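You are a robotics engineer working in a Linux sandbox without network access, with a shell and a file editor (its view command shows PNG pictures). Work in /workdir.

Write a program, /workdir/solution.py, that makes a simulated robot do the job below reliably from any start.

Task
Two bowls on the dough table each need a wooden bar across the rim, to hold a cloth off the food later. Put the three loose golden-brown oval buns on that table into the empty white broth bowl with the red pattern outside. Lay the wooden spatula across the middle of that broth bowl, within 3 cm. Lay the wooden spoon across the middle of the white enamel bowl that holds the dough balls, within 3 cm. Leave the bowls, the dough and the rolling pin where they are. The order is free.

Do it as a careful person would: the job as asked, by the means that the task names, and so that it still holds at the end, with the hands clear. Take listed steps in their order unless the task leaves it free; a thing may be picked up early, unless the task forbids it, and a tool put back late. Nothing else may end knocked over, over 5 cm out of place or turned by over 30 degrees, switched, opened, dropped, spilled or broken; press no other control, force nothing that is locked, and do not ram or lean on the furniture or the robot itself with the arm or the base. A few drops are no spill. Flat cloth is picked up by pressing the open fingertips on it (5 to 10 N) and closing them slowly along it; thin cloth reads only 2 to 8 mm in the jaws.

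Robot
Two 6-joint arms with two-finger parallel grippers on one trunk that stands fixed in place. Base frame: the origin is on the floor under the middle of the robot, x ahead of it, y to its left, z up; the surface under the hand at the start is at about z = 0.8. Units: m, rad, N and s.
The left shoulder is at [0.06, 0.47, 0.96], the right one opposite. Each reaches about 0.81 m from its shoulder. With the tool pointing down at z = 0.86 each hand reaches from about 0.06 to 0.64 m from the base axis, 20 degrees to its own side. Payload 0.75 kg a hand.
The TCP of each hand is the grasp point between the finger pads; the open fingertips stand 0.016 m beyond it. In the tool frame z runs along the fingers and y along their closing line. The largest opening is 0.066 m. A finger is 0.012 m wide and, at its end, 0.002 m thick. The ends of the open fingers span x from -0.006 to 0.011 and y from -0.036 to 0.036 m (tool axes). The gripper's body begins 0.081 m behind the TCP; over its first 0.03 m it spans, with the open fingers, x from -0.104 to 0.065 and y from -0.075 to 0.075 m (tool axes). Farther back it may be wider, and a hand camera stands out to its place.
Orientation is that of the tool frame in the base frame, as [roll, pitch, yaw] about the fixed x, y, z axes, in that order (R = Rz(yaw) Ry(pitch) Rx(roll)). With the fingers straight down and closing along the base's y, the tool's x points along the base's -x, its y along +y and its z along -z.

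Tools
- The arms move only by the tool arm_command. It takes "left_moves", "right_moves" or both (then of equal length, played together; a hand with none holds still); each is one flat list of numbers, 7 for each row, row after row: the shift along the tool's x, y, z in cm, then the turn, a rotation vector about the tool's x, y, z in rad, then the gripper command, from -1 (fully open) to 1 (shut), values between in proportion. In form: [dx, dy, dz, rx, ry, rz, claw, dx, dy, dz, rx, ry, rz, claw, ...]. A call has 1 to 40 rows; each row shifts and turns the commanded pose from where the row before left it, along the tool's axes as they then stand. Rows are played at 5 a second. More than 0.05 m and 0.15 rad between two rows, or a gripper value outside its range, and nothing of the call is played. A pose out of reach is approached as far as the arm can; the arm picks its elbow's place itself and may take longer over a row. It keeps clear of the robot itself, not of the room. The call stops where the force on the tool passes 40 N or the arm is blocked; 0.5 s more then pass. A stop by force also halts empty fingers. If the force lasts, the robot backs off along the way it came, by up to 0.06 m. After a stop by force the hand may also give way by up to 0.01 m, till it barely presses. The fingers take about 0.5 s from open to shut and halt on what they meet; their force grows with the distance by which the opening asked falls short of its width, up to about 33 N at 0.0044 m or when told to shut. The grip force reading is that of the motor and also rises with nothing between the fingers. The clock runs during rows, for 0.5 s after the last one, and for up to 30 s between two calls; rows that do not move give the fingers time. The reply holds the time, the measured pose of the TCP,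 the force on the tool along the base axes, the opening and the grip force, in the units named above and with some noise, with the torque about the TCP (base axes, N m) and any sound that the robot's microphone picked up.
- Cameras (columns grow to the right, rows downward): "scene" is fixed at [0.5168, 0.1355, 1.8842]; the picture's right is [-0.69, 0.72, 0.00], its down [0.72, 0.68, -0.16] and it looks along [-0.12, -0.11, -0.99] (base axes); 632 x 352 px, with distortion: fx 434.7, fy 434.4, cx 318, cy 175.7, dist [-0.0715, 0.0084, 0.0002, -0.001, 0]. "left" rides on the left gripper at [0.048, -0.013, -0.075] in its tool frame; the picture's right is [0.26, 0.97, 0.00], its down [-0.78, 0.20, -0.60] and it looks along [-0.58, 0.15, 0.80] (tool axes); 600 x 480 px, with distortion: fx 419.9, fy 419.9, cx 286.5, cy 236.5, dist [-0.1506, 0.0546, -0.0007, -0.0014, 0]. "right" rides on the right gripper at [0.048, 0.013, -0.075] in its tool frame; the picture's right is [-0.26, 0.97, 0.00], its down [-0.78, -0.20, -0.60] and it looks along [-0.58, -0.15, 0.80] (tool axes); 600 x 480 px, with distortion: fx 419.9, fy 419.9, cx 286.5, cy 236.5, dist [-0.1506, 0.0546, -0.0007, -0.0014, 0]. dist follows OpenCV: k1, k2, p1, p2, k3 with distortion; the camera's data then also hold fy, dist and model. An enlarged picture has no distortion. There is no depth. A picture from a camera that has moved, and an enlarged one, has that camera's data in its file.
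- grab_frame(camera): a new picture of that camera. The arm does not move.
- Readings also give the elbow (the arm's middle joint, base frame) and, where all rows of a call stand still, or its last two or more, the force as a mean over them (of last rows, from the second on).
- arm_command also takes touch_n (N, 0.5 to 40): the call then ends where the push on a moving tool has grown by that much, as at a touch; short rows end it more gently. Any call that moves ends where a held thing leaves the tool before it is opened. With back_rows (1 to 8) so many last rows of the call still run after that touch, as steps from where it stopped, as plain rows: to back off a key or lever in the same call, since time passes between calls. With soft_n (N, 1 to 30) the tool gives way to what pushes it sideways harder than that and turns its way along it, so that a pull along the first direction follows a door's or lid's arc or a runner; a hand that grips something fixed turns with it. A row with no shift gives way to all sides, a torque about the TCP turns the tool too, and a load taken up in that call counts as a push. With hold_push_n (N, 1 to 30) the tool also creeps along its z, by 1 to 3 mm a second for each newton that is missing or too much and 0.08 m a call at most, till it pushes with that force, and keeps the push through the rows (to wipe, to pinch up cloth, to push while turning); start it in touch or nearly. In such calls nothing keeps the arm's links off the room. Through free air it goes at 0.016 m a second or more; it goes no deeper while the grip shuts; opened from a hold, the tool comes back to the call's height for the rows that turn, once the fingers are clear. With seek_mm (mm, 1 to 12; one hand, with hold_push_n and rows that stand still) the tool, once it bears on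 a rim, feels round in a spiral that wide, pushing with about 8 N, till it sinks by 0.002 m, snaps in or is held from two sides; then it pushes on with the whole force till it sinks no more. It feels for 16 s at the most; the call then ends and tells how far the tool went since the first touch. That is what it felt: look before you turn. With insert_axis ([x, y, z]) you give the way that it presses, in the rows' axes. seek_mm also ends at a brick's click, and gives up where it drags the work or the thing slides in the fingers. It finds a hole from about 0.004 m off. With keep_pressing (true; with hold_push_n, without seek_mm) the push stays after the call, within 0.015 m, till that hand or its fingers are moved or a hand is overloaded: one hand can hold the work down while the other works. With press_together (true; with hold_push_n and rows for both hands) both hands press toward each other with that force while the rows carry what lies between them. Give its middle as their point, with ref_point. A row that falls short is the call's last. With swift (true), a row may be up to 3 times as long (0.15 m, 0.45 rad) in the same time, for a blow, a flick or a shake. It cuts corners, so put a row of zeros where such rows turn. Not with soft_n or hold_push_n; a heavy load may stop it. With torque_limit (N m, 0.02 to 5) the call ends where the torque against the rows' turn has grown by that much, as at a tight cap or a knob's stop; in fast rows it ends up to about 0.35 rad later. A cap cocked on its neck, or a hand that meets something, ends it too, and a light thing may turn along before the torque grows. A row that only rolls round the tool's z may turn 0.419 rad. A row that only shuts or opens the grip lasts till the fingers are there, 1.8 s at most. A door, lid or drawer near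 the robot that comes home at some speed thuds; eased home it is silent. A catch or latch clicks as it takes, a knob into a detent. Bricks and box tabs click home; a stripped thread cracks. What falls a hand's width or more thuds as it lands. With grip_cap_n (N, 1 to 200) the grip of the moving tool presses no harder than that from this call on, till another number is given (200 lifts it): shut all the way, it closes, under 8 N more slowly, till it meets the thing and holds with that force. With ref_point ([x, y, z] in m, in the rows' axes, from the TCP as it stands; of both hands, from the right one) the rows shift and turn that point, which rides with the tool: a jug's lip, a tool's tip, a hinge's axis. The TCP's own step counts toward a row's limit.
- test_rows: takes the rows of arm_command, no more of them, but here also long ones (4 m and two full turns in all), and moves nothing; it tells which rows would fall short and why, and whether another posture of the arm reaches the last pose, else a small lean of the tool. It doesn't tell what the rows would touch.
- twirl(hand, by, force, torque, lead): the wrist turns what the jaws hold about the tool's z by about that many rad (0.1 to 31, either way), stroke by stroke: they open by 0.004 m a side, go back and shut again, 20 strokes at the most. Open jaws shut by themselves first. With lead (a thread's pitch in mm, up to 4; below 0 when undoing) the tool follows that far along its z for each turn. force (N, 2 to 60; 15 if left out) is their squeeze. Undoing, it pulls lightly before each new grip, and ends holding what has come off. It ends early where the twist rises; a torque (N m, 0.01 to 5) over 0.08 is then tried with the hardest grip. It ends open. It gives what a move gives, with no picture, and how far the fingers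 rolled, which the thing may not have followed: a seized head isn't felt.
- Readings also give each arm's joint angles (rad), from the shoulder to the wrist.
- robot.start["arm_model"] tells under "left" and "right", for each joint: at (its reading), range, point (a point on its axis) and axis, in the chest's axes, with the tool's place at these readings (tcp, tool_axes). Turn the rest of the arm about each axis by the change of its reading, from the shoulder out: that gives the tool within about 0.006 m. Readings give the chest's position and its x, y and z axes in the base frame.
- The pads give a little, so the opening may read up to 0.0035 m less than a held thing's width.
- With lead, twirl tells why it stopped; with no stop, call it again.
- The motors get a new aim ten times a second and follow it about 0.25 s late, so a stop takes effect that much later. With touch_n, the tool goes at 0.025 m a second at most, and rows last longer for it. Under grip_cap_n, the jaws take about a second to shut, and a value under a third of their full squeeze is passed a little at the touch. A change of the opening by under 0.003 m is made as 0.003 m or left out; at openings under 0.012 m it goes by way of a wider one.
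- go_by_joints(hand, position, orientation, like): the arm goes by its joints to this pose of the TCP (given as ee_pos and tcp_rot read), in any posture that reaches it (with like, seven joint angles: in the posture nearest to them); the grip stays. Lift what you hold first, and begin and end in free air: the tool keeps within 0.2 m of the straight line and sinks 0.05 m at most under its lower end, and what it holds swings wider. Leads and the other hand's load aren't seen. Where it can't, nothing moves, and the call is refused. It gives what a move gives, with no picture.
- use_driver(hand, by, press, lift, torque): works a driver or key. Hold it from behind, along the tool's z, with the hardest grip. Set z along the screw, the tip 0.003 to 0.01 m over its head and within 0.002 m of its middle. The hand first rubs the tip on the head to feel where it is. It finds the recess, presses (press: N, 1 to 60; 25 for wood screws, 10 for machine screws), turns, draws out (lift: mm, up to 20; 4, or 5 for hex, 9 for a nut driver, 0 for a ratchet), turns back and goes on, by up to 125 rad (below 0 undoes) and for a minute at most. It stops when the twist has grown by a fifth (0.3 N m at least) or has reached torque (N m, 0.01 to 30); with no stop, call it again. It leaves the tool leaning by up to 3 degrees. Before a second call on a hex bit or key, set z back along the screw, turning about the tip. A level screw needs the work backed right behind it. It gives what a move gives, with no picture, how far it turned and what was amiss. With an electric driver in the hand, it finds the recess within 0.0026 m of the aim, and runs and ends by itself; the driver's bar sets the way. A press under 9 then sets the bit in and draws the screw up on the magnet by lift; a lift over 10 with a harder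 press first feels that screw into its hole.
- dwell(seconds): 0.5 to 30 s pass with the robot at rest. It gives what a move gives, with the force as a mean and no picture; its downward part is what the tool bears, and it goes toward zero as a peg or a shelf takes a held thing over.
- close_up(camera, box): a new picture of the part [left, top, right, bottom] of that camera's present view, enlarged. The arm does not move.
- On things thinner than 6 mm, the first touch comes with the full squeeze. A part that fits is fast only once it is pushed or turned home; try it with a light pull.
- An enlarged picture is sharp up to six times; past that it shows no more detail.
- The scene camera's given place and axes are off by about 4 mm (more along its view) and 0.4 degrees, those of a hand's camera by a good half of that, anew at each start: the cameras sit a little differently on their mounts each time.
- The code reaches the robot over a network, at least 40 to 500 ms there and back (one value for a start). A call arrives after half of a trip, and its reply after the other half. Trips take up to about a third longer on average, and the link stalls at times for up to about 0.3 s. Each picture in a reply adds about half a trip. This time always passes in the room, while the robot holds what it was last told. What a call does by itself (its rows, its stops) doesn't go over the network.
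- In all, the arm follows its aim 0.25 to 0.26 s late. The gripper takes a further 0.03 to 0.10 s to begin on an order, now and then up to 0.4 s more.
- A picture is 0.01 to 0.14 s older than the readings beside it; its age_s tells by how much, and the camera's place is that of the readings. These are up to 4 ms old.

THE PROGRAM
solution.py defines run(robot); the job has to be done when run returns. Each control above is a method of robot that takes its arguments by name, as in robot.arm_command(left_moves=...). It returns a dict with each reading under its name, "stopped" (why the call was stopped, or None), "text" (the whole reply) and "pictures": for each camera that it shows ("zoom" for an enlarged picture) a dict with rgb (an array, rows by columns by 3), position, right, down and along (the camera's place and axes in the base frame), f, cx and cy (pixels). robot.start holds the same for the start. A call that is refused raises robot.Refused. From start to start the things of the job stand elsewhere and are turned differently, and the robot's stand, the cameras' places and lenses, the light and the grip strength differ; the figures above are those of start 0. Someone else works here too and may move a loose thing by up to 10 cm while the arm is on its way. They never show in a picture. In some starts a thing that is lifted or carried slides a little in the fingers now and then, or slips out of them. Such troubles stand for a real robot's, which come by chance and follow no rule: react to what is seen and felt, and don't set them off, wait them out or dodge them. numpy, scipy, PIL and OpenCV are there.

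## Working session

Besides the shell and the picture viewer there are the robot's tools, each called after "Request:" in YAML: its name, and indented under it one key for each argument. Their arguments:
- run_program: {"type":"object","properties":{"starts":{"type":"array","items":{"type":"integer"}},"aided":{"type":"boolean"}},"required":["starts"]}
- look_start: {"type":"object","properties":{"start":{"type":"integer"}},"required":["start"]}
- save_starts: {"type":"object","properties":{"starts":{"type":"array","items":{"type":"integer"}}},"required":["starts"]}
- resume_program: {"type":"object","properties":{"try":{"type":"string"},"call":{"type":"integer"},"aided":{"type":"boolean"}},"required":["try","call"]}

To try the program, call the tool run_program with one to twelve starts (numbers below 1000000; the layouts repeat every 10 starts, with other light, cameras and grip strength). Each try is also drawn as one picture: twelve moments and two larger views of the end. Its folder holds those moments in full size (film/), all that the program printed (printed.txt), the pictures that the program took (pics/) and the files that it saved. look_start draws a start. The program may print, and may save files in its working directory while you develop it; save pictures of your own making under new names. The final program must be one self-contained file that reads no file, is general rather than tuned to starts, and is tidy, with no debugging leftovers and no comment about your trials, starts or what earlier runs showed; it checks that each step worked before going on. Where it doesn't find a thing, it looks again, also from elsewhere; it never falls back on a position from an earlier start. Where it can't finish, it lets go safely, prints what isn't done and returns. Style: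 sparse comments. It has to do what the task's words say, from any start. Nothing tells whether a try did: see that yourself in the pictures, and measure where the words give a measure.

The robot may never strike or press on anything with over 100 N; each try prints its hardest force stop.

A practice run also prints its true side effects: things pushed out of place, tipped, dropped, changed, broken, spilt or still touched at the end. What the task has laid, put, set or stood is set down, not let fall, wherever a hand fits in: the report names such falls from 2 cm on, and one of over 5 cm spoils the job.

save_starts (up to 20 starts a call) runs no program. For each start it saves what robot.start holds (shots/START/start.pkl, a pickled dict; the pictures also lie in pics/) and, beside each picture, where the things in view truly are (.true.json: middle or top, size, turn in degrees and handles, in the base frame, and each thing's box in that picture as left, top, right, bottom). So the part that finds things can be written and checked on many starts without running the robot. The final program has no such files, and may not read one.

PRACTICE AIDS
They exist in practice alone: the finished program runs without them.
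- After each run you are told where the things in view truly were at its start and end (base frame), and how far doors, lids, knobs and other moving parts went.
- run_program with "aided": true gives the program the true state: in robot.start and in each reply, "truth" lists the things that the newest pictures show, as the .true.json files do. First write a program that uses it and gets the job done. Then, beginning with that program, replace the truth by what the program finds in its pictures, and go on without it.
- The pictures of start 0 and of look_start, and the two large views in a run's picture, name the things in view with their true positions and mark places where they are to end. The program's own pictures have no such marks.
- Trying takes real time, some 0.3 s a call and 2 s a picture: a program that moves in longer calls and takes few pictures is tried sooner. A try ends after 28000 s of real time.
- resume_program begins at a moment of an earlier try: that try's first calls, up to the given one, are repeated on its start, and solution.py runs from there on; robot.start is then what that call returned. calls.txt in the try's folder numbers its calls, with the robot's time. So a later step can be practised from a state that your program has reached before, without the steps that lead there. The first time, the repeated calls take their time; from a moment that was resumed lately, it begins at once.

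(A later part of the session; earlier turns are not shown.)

```bash
cd /workdir/w && sed -n 1,430p main.py
```

```text
"""Puts three buns into the broth bowl, then lays the spatula and the spoon across the two bowls.

Places are reckoned as the scene camera sees them; the hand cameras tell how far the arms are off from that.
"""
from collections import namedtuple
from itertools import chain, islice, permutations, product

import cv2
import numpy as np
from scipy.cluster.vq import kmeans2
from scipy.spatial.distance import cdist
from scipy.spatial.transform import Rotation

TABLE = 0.80
AREA = (0.26, 0.80, -0.58, 0.58)
UP = np.array([0.0, 0.0, 1.0])

BROTH, ENAMEL = "broth bowl", "enamel bowl"
RIM = {BROTH: (0.0785, 0.873), ENAMEL: (0.107, 0.870)}  # radius, height
BOWL_OF = {"spatula": BROTH, "spoon": ENAMEL}
HALF_WIDTH_MM = {  # along the utensil, from the handle's end to the head
    "spoon": [(-150, 2), (-147, 5.8), (-60, 5.8), (60, 5.1), (66, 6.5), (75, 15), (82, 20), (95, 23.5),
              (110, 24.4), (125, 22.7), (136, 18.5), (145, 11), (149.5, 2)],
    "spatula": [(-149, 2), (-145, 7.5), (-135, 9.5), (-125, 8.7), (-113, 6), (0, 5.3), (71, 5.3), (79, 9),
                (99, 29), (144, 29.5), (147.5, 15), (148.5, 1)],
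}
HALF_LENGTH = 0.15
HANDLE_RADIUS = 0.006
GRASP = 0.028  # from a utensil's middle toward its head
HEAD_INWARD = {"spatula": 0.007, "spoon": 0.003}  # the rim bears the head, not the neck
BUNS = 3
BUN_HALF = np.array([0.0245, 0.0195, 0.0145])
CAP_AREA = 1.25e-3
BUN_GRIP_N = 4.5
CONTENTS = 0.835  # about the top of what lies in a bowl

OPEN = 0.066
TIP = 0.016
WRIST = 0.2
EASY_REACH, FULL_REACH = 0.555, 0.59  # shoulder to wrist
SLACK = 0.02  # lost in the joints when they turn from lowering to lifting
CARRY, BAR_CARRY = 0.917, 0.93

Plan = namedtuple("Plan", "cost hand point axes")
BarPlan = namedtuple("BarPlan", "cost hand axes goal")


class Retry(Exception):
    """This attempt is off; look again and start the step anew."""


# Geometry

def turn(yaw):
    return Rotation.from_euler("z", yaw).as_matrix()


def heading(yaw):
    return np.array([np.cos(yaw), np.sin(yaw), 0.0])


def bearing(start, end):
    return np.arctan2(end[1] - start[1], end[0] - start[0])


def wrap(angle):
    return (angle + np.pi) % (2 * np.pi) - np.pi


def apart(a, b):
    return np.linalg.norm(np.asarray(a)[..., :2] - np.asarray(b)[..., :2], axis=-1)


def pushed_out(point, middle, distance):
    """The point, moved level till it is at least so far from the middle."""
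    return point + np.r_[(point - middle)[:2], 0] * max(distance / apart(point, middle) - 1, 0)


def degrees(first, last, step):
    return np.radians(np.arange(first, last + step / 2, step))


def tool_axes(yaw, lean):
    """Fingers down and leaning toward the heading yaw, closing level across it."""
    return Rotation.from_euler("yz", [-lean, yaw]).as_matrix() @ np.diag([-1.0, 1.0, -1.0])


def level(point, yaw=0.0):
    return np.r_[point[:3], 0, 0, yaw]


def frame(pose):
    return Rotation.from_euler("xyz", pose[3:]).as_matrix()


def along(pose, offsets):
    return pose[:3] + np.multiply.outer(offsets, frame(pose)[:, 0])


def length_of(pose):
    return along(pose, np.linspace(-HALF_LENGTH, HALF_LENGTH, 31))


def around(point, half):
    return point[0] - half, point[0] + half, point[1] - half, point[1] + half


def plane(area, z, step):
    x, y = np.meshgrid(np.arange(*area[:2], step), np.arange(*area[2:], step), indexing="ij")
    return np.stack([x, y, np.full_like(x, z)], -1)


def outline(name, step=0.004):
    """Points round a thing's edge and their outward normals, in its own frame."""
    if name in RIM:
        normals = np.array([heading(yaw) for yaw in degrees(0, 357, 3)])
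        return normals * RIM[name][0], normals
    side = np.array(HALF_WIDTH_MM[name]) / 1000
    loop = np.vstack([side * [1, -1], side[::-1], side[:1] * [1, -1]])
    run = np.r_[0, np.cumsum(np.linalg.norm(np.diff(loop, axis=0), axis=1))]
    at = np.arange(0, run[-1], step)
    points = np.c_[np.interp(at, run, loop[:, 0]), np.interp(at, run, loop[:, 1]), 0 * at]
    normals = np.cross(np.roll(points, -1, 0) - np.roll(points, 1, 0), UP)
    return points, normals / np.linalg.norm(normals, axis=1, keepdims=True)


def gripper_points(opening):
    """Points on the outside of the fingers and of the body, in the tool frame."""
    fingers = [(0.002 + x * (0.008 + 0.16 * d), y * (opening / 2 + t * (0.003 + 0.36 * d)), TIP - d)
               for d in np.linspace(0, 0.097, 10) for x in (-1, 1) for y in (-1, 1) for t in (0, 1)]
    body = product(np.linspace(-0.104, 0.065, 7), np.linspace(-0.075, 0.075, 7), (-0.081, -0.11))
    return np.array(fingers + list(body))


def bun_underside():
    return np.array([BUN_HALF * (np.sin(tilt) * heading(yaw) - np.cos(tilt) * UP)
                     for tilt, yaw in product(degrees(15, 90, 25), degrees(0, 330, 30))])


def bowl_gap(points, name, middle):
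    """Rough distance of points from a bowl's wall."""
    radius, top = RIM[name]
    depth = np.clip(top - points[..., 2], 0, top - TABLE) / (top - TABLE)
    wall = radius + 0.002 - 0.04 * depth ** 2
    return np.hypot(apart(points, middle) - wall, np.maximum(points[..., 2] - top, 0)) - 0.003


def broth_floor(radius):
    """The height of the broth bowl's inside at this distance from its middle."""
    return TABLE + 0.008 + 0.065 * np.clip((radius - 0.028) / 0.048, 0, 1) ** 1.6


def rest_on(ground, offsets, weight_at=0.012):
    """The height at the middle and the slope of a bar that lies on this ground profile."""
    head, tail = offsets > weight_at, offsets < weight_at
    slopes = (ground[head] - ground[tail, None]) / (offsets[head] - offsets[tail, None])
    heights = ground[tail, None] + slopes * (weight_at - offsets[tail, None])
    slope = slopes.flat[heights.argmax()]
    return heights.max() - slope * weight_at + HANDLE_RADIUS, np.clip(slope, -0.7, 0.7)


def cheapest(plans):
    return min((plan for plan in plans if np.isfinite(plan.cost)), key=lambda plan: plan.cost, default=None)


# Seeing

class View:
    """One picture with its camera."""

    def __init__(self, picture, offset=0.0):
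        self.eye = np.array(picture["position"], float) - offset
        self.axes = np.array([picture["right"], picture["down"], picture["along"]], float)
        self.focal = np.array([picture["f"], picture.get("fy", picture["f"])])
        self.middle = np.array([picture["cx"], picture["cy"]])
        self.dist = np.array(picture.get("dist", np.zeros(5)), float)
        red, green, blue = cv2.split(cv2.GaussianBlur(np.asarray(picture["rgb"], np.float32), (0, 0), 0.7))
        self.size = np.array(red.shape[::-1])
        self.dark = np.float32((red < 120) & (red - blue < 30))
        self.white = (1.5 * blue - 0.5 * red) / 50
        self.tan = (green - blue) / 10
        self.yellow = np.log((green + 15) / (blue + 15))
        orange = self.yellow + 2 * np.log((red + 15) / (green + 15)) + green / 300
        wood = orange[(red - blue > 35) & (self.yellow < 0.5)]
        self.orange = orange - (np.median(wood) if wood.size > 1000 else 1.17)

    def layer_of(self, name):
        return self.white if name in RIM else self.tan

    def project(self, points):
        q = (np.asarray(points, float) - self.eye) @ self.axes.T
        xy = q[..., :2] / np.maximum(q[..., 2:], 1e-3)
        x, y = xy[..., 0], xy[..., 1]
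        r2 = np.minimum(x * x + y * y, 2.0)
        k1, k2, p1, p2, k3 = self.dist
        k = 1 + r2 * (k1 + r2 * (k2 + r2 * k3))
        bent = [x * k + 2 * p1 * x * y + p2 * (r2 + 2 * x * x), y * k + p1 * (r2 + 2 * y * y) + 2 * p2 * x * y]
        return np.stack(bent, -1) * self.focal + self.middle

    def sample(self, layer, points):
        """The layer's values at a 2-D array of points; NaN outside the picture."""
        uv = np.clip(self.project(points), -9, 9999).astype(np.float32)
        return cv2.remap(layer, uv[..., 0], uv[..., 1], cv2.INTER_LINEAR, borderValue=np.nan)

    def at_height(self, points, z):
        return self.eye + (points - self.eye) * (z - self.eye[2]) / (points[..., 2:] - self.eye[2])


def sweep(view, name, z, area=AREA, count=1, step=0.003):
    """The likeliest level poses of a thing's outline in the area, at height z."""
    points, normals = outline(name)
    margin = int(np.abs(points).max() / step) + 4
    grid = plane(np.add(area, np.array([-1, 1, -1, 1]) * margin * step), z, step)
    flat = cv2.GaussianBlur(view.sample(view.layer_of(name), grid), (5, 5), 0.8)
    fall = -np.nan_to_num(np.stack(np.gradient(flat), -1))
    fall /= np.linalg.norm(fall, axis=-1, keepdims=True) + 0.25
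    inner = grid[margin:-margin, margin:-margin]
    peaks = []
    for yaw in [0.0] if name in RIM else degrees(0, 357.5, 2.5):
        cells = np.round(points @ turn(yaw).T / step).astype(int)[:, :2]
        low = cells.min(0)
        stencil = np.zeros((*(cells.max(0) + 1 - low), 2), np.float32)
        np.add.at(stencil, tuple((cells - low).T), (normals @ turn(yaw).T)[:, :2])
        score = cv2.matchTemplate(fall, stencil, cv2.TM_CCORR)[margin + low[0]:, margin + low[1]:]
        score = score[:inner.shape[0], :inner.shape[1]].copy()
        for _ in range(count):
            _, top, _, (col, row) = cv2.minMaxLoc(score)
            peaks.append((top, level(inner[row, col], yaw)))
            cv2.circle(score, (col, row), 25, -1e3, -1)
    poses = []
    for _, pose in sorted(peaks, key=lambda peak: -peak[0]):
        if all(apart(pose, other) > 0.06 for other in poses):
            poses.append(pose)
    return poses[:count]


def support(view, name, poses, gap):
    """For each pose, the share of the thing's outline that edges bear out; what the arm hides counts half."""
    points, normals = outline(name)
    turns = Rotation.from_euler("xyz", poses[:, 3:]).as_matrix().transpose(0, 2, 1)
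    inner, outer = ((points + side * gap * normals) @ turns + poses[:, None, :3] for side in (-1, 1))
    edge = np.tanh(view.sample(view.layer_of(name), inner) - view.sample(view.layer_of(name), outer))
    return np.where(view.sample(view.dark, inner) > 0.5, 0.5, np.nan_to_num(edge)).mean(1)


def fit(view, name, pose, length, width, yaw=0.0):
    """Refines a pose by up to so much along it, across it and round; returns it with its support."""
    spread, step = np.array([length, width, yaw]), np.array([0.003, 0.003, 0.02])
    for gap in (0.0035, 0.0025, 0.002):
        moves = np.array(list(product(*[np.arange(-n, n + 1) for n in np.ceil(spread / step - 1e-6)]))) * step
        poses = pose + np.c_[moves[:, :2] @ frame(pose).T[:2], 0 * moves[:, :2], moves[:, 2]]
        score = support(view, name, poses, gap)
        pose = poses[score.argmax()]
        spread, step = np.minimum(spread, step), step / 3
    return pose, score.max()


def bowl_in(view, name, area=AREA):
    return fit(view, name, sweep(view, name, RIM[name][1], area)[0], 0.004, 0.004)


def handle_near(view, guess, pose, step=0.0005):
    """A handle's two edges near a point: the point moved onto its axis, and how clear they are."""
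    across = np.arange(-0.06, 0.06, step)
    best = (guess, 0.0)
    for skew in degrees(-12, 12, 1):
        way, side, _ = (turn(skew) @ frame(pose)).T
        strip = guess + np.linspace(-0.06, 0.02, 33)[:, None, None] * way + across[:, None] * side
        shade = view.sample(view.yellow, strip)
        rise = np.nan_to_num(np.tanh((shade[:, 4:] - shade[:, :-4]) / 0.25)).mean(0)
        for cells in range(14, 36):
            pair = np.sqrt(np.maximum(rise[:-cells], 0) * np.maximum(-rise[cells:], 0))
            if pair.max() > best[1]:
                best = (guess + (across[pair.argmax() + 2] + cells * step / 2) * side, pair.max())
    return best


def bun_caps(view, area=AREA, step=0.001):
    """The buns' orange caps as (pose, area as a share of one whole cap, or NaN if the picture cuts it off)."""
    grid = plane(area, TABLE + 0.018, step)
    flat = view.sample(view.orange, grid)
    mask = (np.nan_to_num(flat) > 0.42).astype(np.uint8)
    mask = cv2.morphologyEx(mask, cv2.MORPH_OPEN, cv2.getStructuringElement(cv2.MORPH_ELLIPSE, (15, 15)))
    border = cv2.dilate(np.isnan(flat).astype(np.uint8), np.ones((5, 5)))
    count, labels = cv2.connectedComponents(mask)
    caps = []
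    for blob in (labels == k for k in range(1, count)):
        points = grid[blob]
        size = len(points) * step ** 2 / CAP_AREA
        if np.percentile(flat[blob], 80) < 0.55 or not 0.35 < size < 3.6:
            continue
        parts = int(size / 1.15 + 0.5) if size > 1.7 else 1
        _, part_of = kmeans2(points[:, :2], parts, minit="++", seed=0)
        for part in (points[part_of == k] for k in range(parts)):
            _, axes = np.linalg.eigh(np.cov(part[:, :2].T))
            ray = part.mean(0) - view.eye
            stretch = np.hypot(1, 0.6 * np.hypot(*ray[:2]) / ray[2])  # of the dome's far half, seen at a slant
            middle = part.mean(0) - 0.0085 * (stretch - 1) * heading(bearing(view.eye, part.mean(0)))
            pose = level(middle, np.arctan2(axes[1, 1], axes[0, 1]))
            caps.append((pose, np.nan if border[blob].any() else size / parts * 2 / (1 + stretch)))
    return caps


class Filling:
    """What lies in the broth bowl, as heights round its middle."""
    STEP, HALF = 0.001, 0.08

    def __init__(self, view, bowl):
        grid = plane(around(bowl, self.HALF), TABLE + 0.028, self.STEP)
        radius = apart(grid, bowl)
        seen = apart(grid, view.at_height(bowl, TABLE + 0.028)) < RIM[BROTH][0] - 0.002
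        mask = ((view.sample(view.yellow, grid) > 0.3) & seen & (radius < 0.07)).astype(np.uint8)
        mask = cv2.morphologyEx(mask, cv2.MORPH_OPEN, np.ones((5, 5)))
        self.cover = mask.sum() * self.STEP ** 2 / (np.pi * BUN_HALF[0] * BUN_HALF[1])
        self.count = int(np.searchsorted([0.45, 1.5, 2.5], self.cover))
        inward = np.minimum(cv2.distanceTransform(mask, cv2.DIST_L2, 3) * self.STEP / BUN_HALF[1], 1)
        dome = BUN_HALF[2] * (1 + np.sqrt(1 - (1 - inward) ** 2))
        self.tops = np.where(mask, broth_floor(radius - 0.012) + dome, 0)

    def height(self, offsets, margin):
        cells = np.clip((offsets[..., :2] + self.HALF) / self.STEP, 0, len(self.tops) - 2).astype(int)
        return np.maximum(self.tops[cells[..., 0], cells[..., 1]], broth_floor(apart(offsets, 0 * UP) + margin))


# Moving

class Hand:
    def __init__(self, job, side):
        self.job, self.side = job, side
        start = job.robot.start
        self.shoulder = np.add(start["arm_model"][side]["point"][1], start["chest position"])
        self.opening = OPEN
        self.least_width = 0.0  # of what it holds
        self.taken_at = None
        self.parked = self.lowering = False

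    @property
    def place(self):
        return np.array(self.job.state[self.side + "_ee_pos"]) - self.job.offset

    @property
    def axes(self):
        return Rotation.from_euler("xyz", self.job.state[self.side + "_tcp_rot"]).as_matrix()

    @property
    def width(self):
        return self.job.state[self.side + "_grip_width"]

    def strain(self, axes, *points):
        """The cost of stretching to these points; infinite where the arm can't."""
        wrists = np.array(points) - WRIST * axes[:, 2]
        stretch = np.linalg.norm(wrists - self.shoulder, axis=1).max()
        twist = max(abs(wrap(np.arctan2(-axes[0, 1], axes[1, 1]) - bearing(self.shoulder, wrist))) for wrist in wrists)
        if stretch > FULL_REACH or twist > 1.7 or apart(wrists, self.shoulder).min() < 0.15:
            return np.inf
        return 50 * max(stretch - EASY_REACH, 0)

    def rows(self, point, axes, speed, rest):
        """An eased straight path from the present pose, then some rows at rest."""
        shift, start = point - self.place, self.axes
        spin = Rotation.from_matrix(start.T @ axes).as_rotvec()
        count = int(min(36, max(np.linalg.norm(shift) / (0.2 * speed), np.linalg.norm(spin) / 0.11) * 1.3 + 1))
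        shares = np.minimum(np.minimum(np.arange(count), np.arange(count)[::-1]) + 1.0, 2)
        rows, done = [], 0.0
        for share in np.r_[shares / shares.sum(), np.zeros(rest)]:
            now = start @ Rotation.from_rotvec(spin * done).as_matrix()
            rows += [*(now.T @ shift * share * 100), *(spin * share), 1 - 2 * self.opening / OPEN]
            done += share
        return [float(x) for x in rows]

    def go(self, point, axes=None, speed=0.2, rest=0, **options):
        self.parked = self.lowering = False
        rows = self.rows(point, self.axes if axes is None else axes, speed, rest)
        self.job.state = self.job.robot.arm_command(**{self.side + "_moves": rows}, **options)
        stopped = self.job.state["stopped"]
        if self.taken_at and (self.width < self.least_width or "left the tool" in (stopped or "")):
            self.taken_at = None
            raise Retry("it slipped out of the fingers")
        if stopped:
            raise Retry(f"the arm was stopped: {stopped}")

    def rise(self, point, speed=0.1):
        axes = self.axes
        self.go(point + SLACK * UP, axes, speed)
        for _ in range(2):
            if self.place[2] < point[2] - 0.006:
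                self.go(point, axes, speed)

    def sink(self, point, axes, speed=0.1, within=0.003):
        """Down to a point and never back up, so that the joints' slack stays on one side."""
        for _ in range(4):
            self.go(np.r_[point[:2], min(point[2], self.place[2])], axes, speed)
            if apart(self.place, point) < within and self.place[2] < point[2] + within:
                return

    def step_down(self, drop):
        """Returns by how much the hand fell short of the step."""
        aim = self.place - drop * UP
        self.go(aim, speed=0.03)
        self.lowering = True
        return self.place[2] - aim[2]

    def lower(self, z, step=0.004, give=0.003):
        """Straight down in short steps, to z or until the hand no longer follows; tells whether it met something."""
        for _ in range(0 if self.lowering else 4):  # the joints' slack goes first
            if self.step_down(0.003) < 0.001:
                break
        lag = 0.0
        while self.place[2] > z + 0.001:
            lag = 0.5 * lag + self.step_down(min(step, self.place[2] - z))
            if lag > give:
                self.go(self.place + lag * UP, speed=0.03)
                return True
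        return False

    def take(self, newtons, least_width, most_width):
        self.opening = 0.0
        self.go(self.place, rest=4, grip_cap_n=newtons)
        if not least_width < self.width < most_width:
            raise Retry("the fingers missed it")
        self.least_width, self.taken_at = least_width, (self.place, self.axes)

    def release(self, extra):
        self.taken_at = None
        self.opening = min(OPEN, self.width + extra)
        self.go(self.place, rest=2)
        self.rise(self.place + 0.07 * UP)

    def set_down(self, point, axes):
        self.rise(np.r_[self.place[:2], max(CARRY, self.place[2])])
```

```bash
cd /workdir/w && sed -n 430,830p main.py; cat devtail.py
```

```text
        self.rise(np.r_[self.place[:2], max(CARRY, self.place[2])])
        self.go(np.r_[point[:2], CARRY], axes, 0.12)
        self.sink(point + 0.02 * UP, axes)
        self.lower(point[2], 0.003, 0.002)
        self.release(0.02)

    def park(self):
        if self.parked:
            return
        if self.place[2] < 0.94:
            self.rise(np.r_[self.place[:2], 0.95] - 0.03 * heading(bearing(self.shoulder, self.place)), 0.15)
        sign = np.sign(self.shoulder[1])
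        self.opening = OPEN
        self.go(self.shoulder + [0.07, -0.17 * sign, 0.1], tool_axes(-0.9 * sign, 0))
        self.parked = True

    def look(self):
        return View(self.job.robot.grab_frame(camera=self.side)["pictures"][self.side], self.job.offset)


# The job

class Job:
    def __init__(self, robot):
        self.robot, self.state = robot, robot.start
        self.offset, self.offsets = np.zeros(3), []
        self.hands = [Hand(self, "left"), Hand(self, "right")]
        self.scene = View(robot.start["pictures"]["scene"])
        self.bowls, self.utensils, self.attempts = {}, {}, []
        self.buns, self.bun_places, self.served = [], [], 0

    def zoom(self, points, margin):
        """A close-up of the scene camera round these points."""
        corners = np.reshape(points, (-1, 1, 3)) + margin * np.array([heading(yaw) for yaw in degrees(0, 315, 45)])
        uv = self.scene.project(corners.reshape(-1, 3))
        low = np.clip(uv.min(0), 0, self.scene.size - 40)
        high = np.clip(uv.max(0), low + 40, self.scene.size)
        box = [int(x) for x in (*low, *high)]
        return View(self.robot.close_up(camera="scene", box=box)["pictures"]["zoom"])

    def other_views(self):
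        """More looks at the table: close-ups, then the hand cameras from above."""
        for y in (-0.33, 0.0, 0.33):
            yield self.zoom(np.array([0.48, y, TABLE]), 0.28)
        for hand, share in product(self.hands, (0.25, 0.85)):
            hand.go(np.array([0.24, share * hand.shoulder[1], 1.06]), tool_axes(0, 0))
            view = hand.look()
            hand.park()
            yield view

    def survey(self):
        for hand in self.hands:
            hand.park()
        self.scene = View(self.robot.grab_frame(camera="scene")["pictures"]["scene"])
        for name in RIM:
            self.bowls[name] = self.find_bowl(name)
        self.buns = self.loose_buns(self.scene)
        print("buns", *[bun[[0, 1, 5]] for bun in self.buns])  #DEV

    def find_bowl(self, name):
        for view in chain([self.scene], self.other_views()):
            pose, share = bowl_in(view, name)
            print("bowl", name, pose[:3], share)  #DEV
            if share > 0.6:
                return pose[:3]
        raise Retry(f"the {name} is not in sight")

    def check_bowl(self, view, name):
        """Makes sure, by what the arm leaves visible of its rim, that the bowl still stands where it did."""
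        old, old_share = fit(view, name, level(self.bowls[name]), 0.004, 0.004)
        pose, share = bowl_in(view, name, around(old, 0.12))
        print("bowl check", pose[:3], share, "old", old[:3], old_share)  #DEV
        if apart(pose, old) > 0.01 and share > old_share + 0.15:
            raise Retry(f"the {name} has been moved")

    def clearance(self, point, axes, opening):
        """The least gap between the gripper and the things round it, bar the one between its fingers."""
        points = point + gripper_points(opening) @ axes.T
        gaps = [bowl_gap(points, name, middle).min() for name, middle in self.bowls.items()]
        loose = [(bun[None, :3], BUN_HALF[0]) for bun in self.buns]
        loose += [(length_of(pose), HANDLE_RADIUS) for pose in self.utensils.values()]
        gaps += [cdist(points, spine).min() - radius for spine, radius in loose if apart(spine, point).min() > 0.016]
        return min(gaps)

    # Buns

    def loose_buns(self, view, area=AREA):
        """The buns outside the broth bowl that the camera looks down on steeply enough."""
        radius, top = RIM[BROTH]
        return [pose for pose, _ in bun_caps(view, area)
                if apart(pose, view.eye) < view.eye[2] - TABLE and apart(pose, self.bowls[BROTH]) > 0.06
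                and apart(view.at_height(pose[:3], top), self.bowls[BROTH]) > radius]

    def plan_bun_grasp(self, hand, bun):
        plans = []
        for yaw, lean in product(degrees(-180, 172.5, 7.5), degrees(0, 35, 5)):
            axes = tool_axes(yaw, lean)
            point = np.r_[bun[:2], TABLE + BUN_HALF[2]] - 0.006 * axes[:, 2]
            cost = hand.strain(axes, point, point - 0.13 * axes[:, 2])
            if np.isfinite(cost):
                cost += np.sin(yaw - bun[5]) ** 2 + 2 * lean + 0.15 * abs(wrap(yaw - bearing(hand.shoulder, bun)))
                cost += 150 * max(0.018 - self.clearance(point, axes, OPEN), 0)
                plans.append(Plan(cost, hand, point, axes))
        return cheapest(plans)

    def sight_bun(self, hand, guess, slack):
        """The bun's middle from the hand camera; its apparent size gives the distance."""
        view = hand.look()
        caps = bun_caps(view, around(guess, 0.08), 0.0005)
        if not caps:
            raise Retry("the bun is not where it was")
        pose, size = min(caps, key=lambda cap: apart(cap[0], guess))
        middle = view.eye + (pose[:3] - view.eye) / np.sqrt(np.nan_to_num(size, nan=1.0))
        print("sight bun", middle, size, np.degrees(pose[5]), "guess", guess, "offset", self.offset)  #DEV
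        if apart(middle, guess) > slack:
            raise Retry("the bun has been moved")
        return np.r_[middle[:2], guess[2]]

    def pick_bun(self, plan, bun):
        """Takes the bun; returns how far from its place in the scene the hand met it."""
        hand, axes, way = plan.hand, plan.axes, plan.axes[:, 2]
        print("bun plan", bun, hand.side, plan.cost, np.degrees([np.arctan2(-axes[0, 1], axes[1, 1]), np.arccos(-way[2])]))  #DEV
        middle = np.r_[bun[:2], TABLE + BUN_HALF[2]]
        hand.opening = OPEN
        hand.go(middle - 0.13 * way + 0.02 * axes[:, 0] + 0.02 * UP, axes)
        hand.sink(middle - 0.085 * way + 0.02 * axes[:, 0], axes, within=0.008)
        middle = self.sight_bun(hand, middle, 0.045)
        hand.sink(middle - 0.045 * way + 0.005 * axes[:, 0], axes, within=0.004)
        middle = self.sight_bun(hand, middle, 0.014)
        point = middle - 0.006 * way - 0.002 * axes[:, 0]
        hand.sink(point + 0.014 * UP, axes, 0.06)
        hand.lower(point[2], 0.005)
        hand.take(BUN_GRIP_N, 0.022, 0.056)
        spot = hand.place + 0.04 * heading(bearing(hand.place, self.bowls[BROTH]))  # away from the table's edge
        for name, bowl in self.bowls.items():
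            spot = pushed_out(spot, bowl, RIM[name][0] + 0.045)
        hand.rise(np.r_[spot[:2], CARRY])
        return self.offset + np.r_[middle[:2] - bun[:2], 0]

    def carry_bun(self, hand, point, axes):
        """Level to over the point, round the bowl of dough rather than over it."""
        point, dough = np.r_[point[:2], CARRY], self.bowls[ENAMEL]
        path = np.linspace(hand.place, point, 21)
        near = path[apart(path, dough).argmin()]
        if apart(near, dough) < 0.145 and min(apart(near, hand.place), apart(near, point)) > 0.04:
            hand.go(pushed_out(near, dough, 0.155), speed=0.12)
        hand.go(point, axes, 0.12)

    def plan_serving(self, hand, filling):
        """The pose that sets the held bun lowest in the broth bowl and leaves room for the rest."""
        bowl = np.r_[self.bowls[BROTH][:2], 0]
        ahead = bearing(hand.shoulder, bowl)
        spots = plane(around(0 * UP, 0.032), 0.0, 0.004).reshape(-1, 3)
        room = 0.5 * np.minimum(apart(spots, 0 * UP), 0.02) if filling.count < BUNS - 1 else 0.0
        plans = []
        for twist, lean in product(degrees(-75, 75, 15), degrees(0, 35, 5)):
            axes = tool_axes(ahead + twist, lean)
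            back = -0.006 * axes[:, 2]
            load = bun_underside() @ turn(ahead + twist).T
            gripper = gripper_points(hand.width + 0.01) @ axes.T + back
            z = np.maximum((filling.height(spots[:, None] + load, 0.0) - load[:, 2]).max(1),
                           (filling.height(spots[:, None] + gripper, 0.005) - gripper[:, 2]).max(1))
            costs = 100 * (z - room) + lean + 0.2 * abs(twist)
            for k in np.argsort(costs)[:20]:
                point = bowl + spots[k] + z[k] * UP + back
                plans.append(Plan(costs[k] + hand.strain(axes, point, np.r_[point[:2], CARRY]), hand, point, axes))
        return cheapest(plans)

    def serve_bun(self, hand, filling):
        plan = self.plan_serving(hand, filling)
        if not plan:
            raise Retry("the broth bowl is out of reach")
        print("serve plan", plan.point - self.bowls[BROTH], np.degrees(np.arccos(-plan.axes[2, 2])), "cover", filling.cover)  #DEV
        top, z = RIM[BROTH][1], plan.point[2]
        self.carry_bun(hand, plan.point, plan.axes)
        hand.sink(np.r_[plan.point[:2], top + 0.028], plan.axes, within=0.004)
        self.check_bowl(self.zoom(self.bowls[BROTH], 0.2), BROTH)
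        if hand.lower(top + 0.004, 0.008, 0.005):
            self.offsets.clear()
            raise Retry("something is in the way over the broth bowl")
        if not hand.lower(z + 0.02, 0.004, 0.002):
            hand.lower(z - 0.003, 0.003, 0.0017)
        print("lowered", None, hand.place - plan.point)  #DEV
        hand.release(0.01)
        self.served += 1

    def pass_bun(self, giver, taker, bun):
        """Moves a bun toward where others lay, to a spot that both hands reach."""
        spots = [bun + share * (place - bun) + level([0.015, 0, 0])
                 for place, share in product(self.bun_places, (0.4, 0.6, 0.8, 1.0))]
        pairs = [[self.plan_bun_grasp(hand, spot) for hand in (giver, taker)] for spot in spots
                 if all(apart(spot, other) > 0.06 for other in self.buns)]
        pick = self.plan_bun_grasp(giver, bun)
        put = cheapest(give._replace(cost=give.cost + take.cost) for give, take in pairs if give and take)
        if not (pick and put):
            raise Retry("the bun is out of reach")
        point = put.point + self.pick_bun(pick, bun) - self.offset
        self.carry_bun(giver, point, put.axes)
        giver.set_down(point, put.axes)

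    def bun_step(self):
        """Serves one more bun; true when all are in the bowl."""
        filling = Filling(self.zoom(self.bowls[BROTH], 0.1), self.bowls[BROTH])
        print("filling", filling.cover)  #DEV
        if filling.count < BUNS and not self.buns:
            self.buns = next(filter(None, map(self.loose_buns, self.other_views())), [])
        if sum([filling.count == BUNS, self.served >= BUNS, not self.buns]) >= 2:
            return True
        if not self.buns:
            raise Retry("a bun is not in sight")
        self.bun_places = self.bun_places or self.buns
        hand, other = sorted(self.hands, key=lambda hand: apart(hand.shoulder, self.bowls[BROTH]))
        bun = min(self.buns, key=lambda pose: apart(pose, hand.shoulder))
        closer = self.loose_buns(self.zoom(bun[:3], 0.1), around(bun, 0.06))
        bun = min(closer, key=lambda pose: apart(pose, bun), default=bun)
        plan = self.plan_bun_grasp(hand, bun)
        if not plan:
            self.pass_bun(other, hand, bun)
            return False
        offset = self.pick_bun(plan, bun)
        if np.linalg.norm(offset) < 0.032:
            self.offsets.append(offset)
            self.offset = np.median(self.offsets, axis=0)
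        self.serve_bun(hand, filling)
        return False

    # Utensils

    def settle(self, view, pose, half_length):
        """The pose, as seen, put onto what bears it: the table, a bowl or both."""
        offsets = np.linspace(-half_length, half_length, 101)
        ground = np.full_like(offsets, TABLE)
        for name, (radius, top) in RIM.items():
            line = view.at_height(along(pose, offsets), top + HANDLE_RADIUS)
            inward = radius - apart(line, self.bowls[name])
            if inward.max() > 0.005 and np.median(view.sample(view.yellow, line[None, inward > 0.003])) > 0.25:
                ground[inward > 0] = CONTENTS
                ground[abs(inward) < 0.002] = top
        z, slope = rest_on(ground, offsets)
        return np.r_[view.at_height(pose[:3], z), 0, -np.arcsin(slope), pose[5]]

    def fit_utensil(self, view, name, guess):
        seen, _ = fit(view, name, guess, 0.015, 0.006, 0.04)
        whole, short = (fit(view, name, self.settle(view, seen, half_length), 0.018, 0.006, 0.02)
                        for half_length in (HALF_LENGTH, HALF_LENGTH - 0.02))  # a tilted one looks shorter
        return short if short[1] > whole[1] + 0.015 else whole

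    def bars_in_sight(self):
        """Yields each wooden bar that is seen, fitted as either utensil."""
        places = []
        for view in chain([self.scene], self.other_views()):
            for guess in sweep(view, "spatula", TABLE + 0.03, count=4):
                if all(apart(guess, place) > 0.06 for place in places):
                    closer = self.zoom(length_of(guess), 0.05) if view is self.scene else view
                    fits = {name: self.fit_utensil(closer, name, guess) for name in BOWL_OF}
                    print("find", guess[[0, 1, 2, 5]], {k: (f[0][[0, 1, 2, 4, 5]], round(float(f[1]), 2)) for k, f in fits.items()})  #DEV
                    if max(share for _, share in fits.values()) > 0.73:
                        places.append(guess)
                        yield fits

    def find_utensils(self):
        """Looks for both at once, since each is best told by the other."""
        bars = list(islice(self.bars_in_sight(), len(BOWL_OF)))
        names = max(permutations(BOWL_OF), key=lambda names: sum(bar[name][1] for name, bar in zip(names, bars)))
        self.utensils = {name: bar[name][0] for name, bar in zip(names, bars)}
        return True

    def lies_right(self, name):
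        pose, bowl = self.utensils.get(name), self.bowls.get(BOWL_OF[name])
        return pose is not None and pose[2] > bowl[2] and apart(pose, bowl) < 0.022

    def plan_bar(self, name, pose):
        """The grasp on the handle, and the pose across the bowl to which it can bring the utensil."""
        bowl, grasp = self.bowls[BOWL_OF[name]], along(pose, GRASP)
        goals = []
        for yaw in degrees(-180, 175, 5):
            goal = level(bowl - HEAD_INWARD[name] * heading(yaw) + HANDLE_RADIUS * UP, yaw)
            gaps = [apart(length_of(goal), middle).min() - RIM[other][0]
                    for other, middle in self.bowls.items() if other != BOWL_OF[name]]
            gaps += [apart(length_of(goal)[:, None], length_of(other)).min()
                     for kind, other in self.utensils.items() if kind != name]
            goals.append((goal, 0.3 * abs(wrap(yaw - pose[5])) + 30 * max(0.06 - min(gaps), 0)))
        plans = []
        for hand, flip, lean in product(self.hands, (np.pi, 0.0), degrees(-20, 40, 2.5)):
            grip = tool_axes(flip, lean)
            axes = frame(pose) @ grip
            point = grasp - 0.011 * axes[:, 2]
            cost = hand.strain(axes, point, np.r_[point[:2], BAR_CARRY], point - 0.13 * axes[:, 2])
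            if np.isfinite(cost) and -axes[2, 2] > 0.7:
                cost += abs(lean) + 150 * max(0.012 - self.clearance(point, axes, 0.045), 0)
                for goal, goal_cost in goals:
                    lay_axes = frame(goal) @ grip
                    strain = hand.strain(lay_axes, along(goal, GRASP) + 0.04 * UP - 0.011 * lay_axes[:, 2])
                    plans.append(BarPlan(cost + goal_cost + strain, hand, axes, goal))
        return cheapest(plans)

    def sight_handle(self, hand, guess, pose, slack):
        middle, clear = handle_near(hand.look(), guess, pose)
        print("sight handle", middle, clear, "guess", guess, "offset", self.offset)  #DEV
        if clear < 0.27 or apart(middle, guess) > slack:
            raise Retry("the handle is not where it was")
        return middle

    def pick_utensil(self, plan, pose):
        """Takes the utensil; returns the way from the grasped point to the TCP."""
        hand, axes, way, grasp = plan.hand, plan.axes, plan.axes[:, 2], along(pose, GRASP)
        print("bar plan", hand.side, plan.cost, np.degrees([np.arccos(-way[2]), plan.goal[5]]))  #DEV
        hand.opening = 0.045
        hand.go(grasp - 0.13 * way + 0.03 * UP, axes)
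        hand.sink(grasp - 0.08 * way, axes, within=0.008)
        grasp = self.sight_handle(hand, grasp, pose, 0.05)
        hand.sink(grasp - 0.045 * way, axes, within=0.004)
        grasp = self.sight_handle(hand, grasp, pose, 0.012)
        point = grasp - 0.011 * way - 0.003 * axes[:, 0]
        hand.sink(point + 0.014 * UP, axes, 0.06)
        hand.lower(point[2] - 0.007)
        print("lowered", None, hand.place - point)  #DEV
        hand.take(200, 0.004, 0.02)
        held = hand.place - grasp
        hand.rise(np.r_[hand.place[:2], BAR_CARRY])
        return held

    def lay(self, name, plan, pose, held):
        hand, bowl = plan.hand, BOWL_OF[name]
        spin = frame(plan.goal) @ frame(pose).T
        axes, point = spin @ plan.axes, along(plan.goal, GRASP) + spin @ held
        hand.go(np.r_[point[:2], BAR_CARRY], axes, 0.12)
        hand.sink(point + 0.028 * UP, axes, within=0.004)
        view = self.zoom(self.bowls[bowl], 0.24)
        self.check_bowl(view, bowl)
        expected = plan.goal + level(hand.place - point)
        near, near_share = fit(view, name, expected, 0.009, 0.03, 0.1)
        far, far_share = fit(view, name, expected, 0.09, 0.03, 0.1)
        print("held", name, "expected", expected[[0, 1, 2, 5]], "near", near[[0, 1, 5]], near_share, "far", far[[0, 1, 5]], far_share)  #DEV
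        seen, share = (far, far_share) if far_share > near_share + 0.04 else (near, near_share)
        if share > 0.53:
            point = point + (expected - seen)[:3]
        hand.sink(point + 0.022 * UP, axes, 0.06)
        met = (  #DEV
        hand.lower(point[2] - 0.012, 0.003)
        )  #DEV
        print("lowered", met, hand.place - point)  #DEV
        hand.look()  #DEV
        hand.release(0.028)

    def bar_step(self):
        """Lays one more utensil; true when both lie right."""
        self.find_utensils()
        wanting = [name for name in BOWL_OF if not self.lies_right(name)]
        if not wanting:
            return True
        name = min(wanting, key=self.attempts.count)
        self.attempts.append(name)
        if name not in self.utensils:
            raise Retry(f"the {name} is not in sight")
        pose = self.utensils[name]
        plan = self.plan_bar(name, pose)
        if not plan:
            raise Retry(f"the {name} is out of reach")
        print("bar", name, pose)  #DEV
        self.lay(name, plan, pose, self.pick_utensil(plan, pose))
        return False

    # The whole

    def let_go(self):
        for hand in self.hands:
            if hand.taken_at:
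                hand.set_down(*hand.taken_at)
            elif hand.opening == 0:
                hand.release(0.03)

    def repeat(self, times, step):
        """Runs a step, each time with empty hands and a fresh look, until it reports success."""
        for _ in range(times):
            try:
                self.let_go()
                self.survey()
                if step():
                    return True
            except (Retry, self.robot.Refused) as why:
                print("again:", why)
        return False

    def work(self):
        self.repeat(2, self.find_utensils)
        left = [] if self.repeat(12, self.bun_step) else ["buns"]
        if not self.repeat(12, self.bar_step):
            self.repeat(3, self.find_utensils)
            left += [name for name in BOWL_OF if not self.lies_right(name)]
        print("Not done: " + ", ".join(left) if left else "Done.")


def run(robot):
    Job(robot).work()


_run = run
class _Log:
    def __init__(s, robot):
        s.r, s.start, s.Refused, s.n = robot, robot.start, robot.Refused, 0
        s.last = {}
    def __getattr__(s, name):
        def call(**k):
            r = getattr(s.r, name)(**k); s.n += 1
            if name == 'arm_command':
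                for h in ('left', 'right'):
                    if h + '_moves' in k:
                        m = np.reshape(k[h + '_moves'], (-1, 7))
                        print(f"  #{s.n} t={r['t']} {h[0]} n={len(m)} d={np.linalg.norm(m[:, :3].sum(0)) * 10:.0f}", np.array(r[h + '_ee_pos']), 'F', r[h + '_contact_force'],
                              'w', r[h + '_grip_width'], r[h + '_grip_force'], {a: b for a, b in k.items() if 'moves' not in a} or '', r['stopped'] or '',
                              *[l for l in r['text'].split('\n') if 'sound' in l or 'hear' in l or 'short' in l])
            else:
                print(f"  #{s.n} {name} {k.get('camera', '')}")
            for i, t in enumerate(r.get('truth', [])):
                if t['name'] in ('baursak', 'wooden spoon', 'wooden spatula', 'broth bowl', 'enamel bowl') and name != 'arm_command':
                    key = (t['name'], tuple(t['centre']))
                    if key not in s.last:
                        s.last[key] = 1
                        print('      TRUTH', t['name'], t['centre'], t.get('yaw'), 'tilt', t.get('tilt'), t.get('foot_top_z'))
            return r
        return call
def run(robot):
    np.set_printoptions(precision=4, suppress=True, linewidth=250, legacy='1.25')
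    _run(_Log(robot))
```

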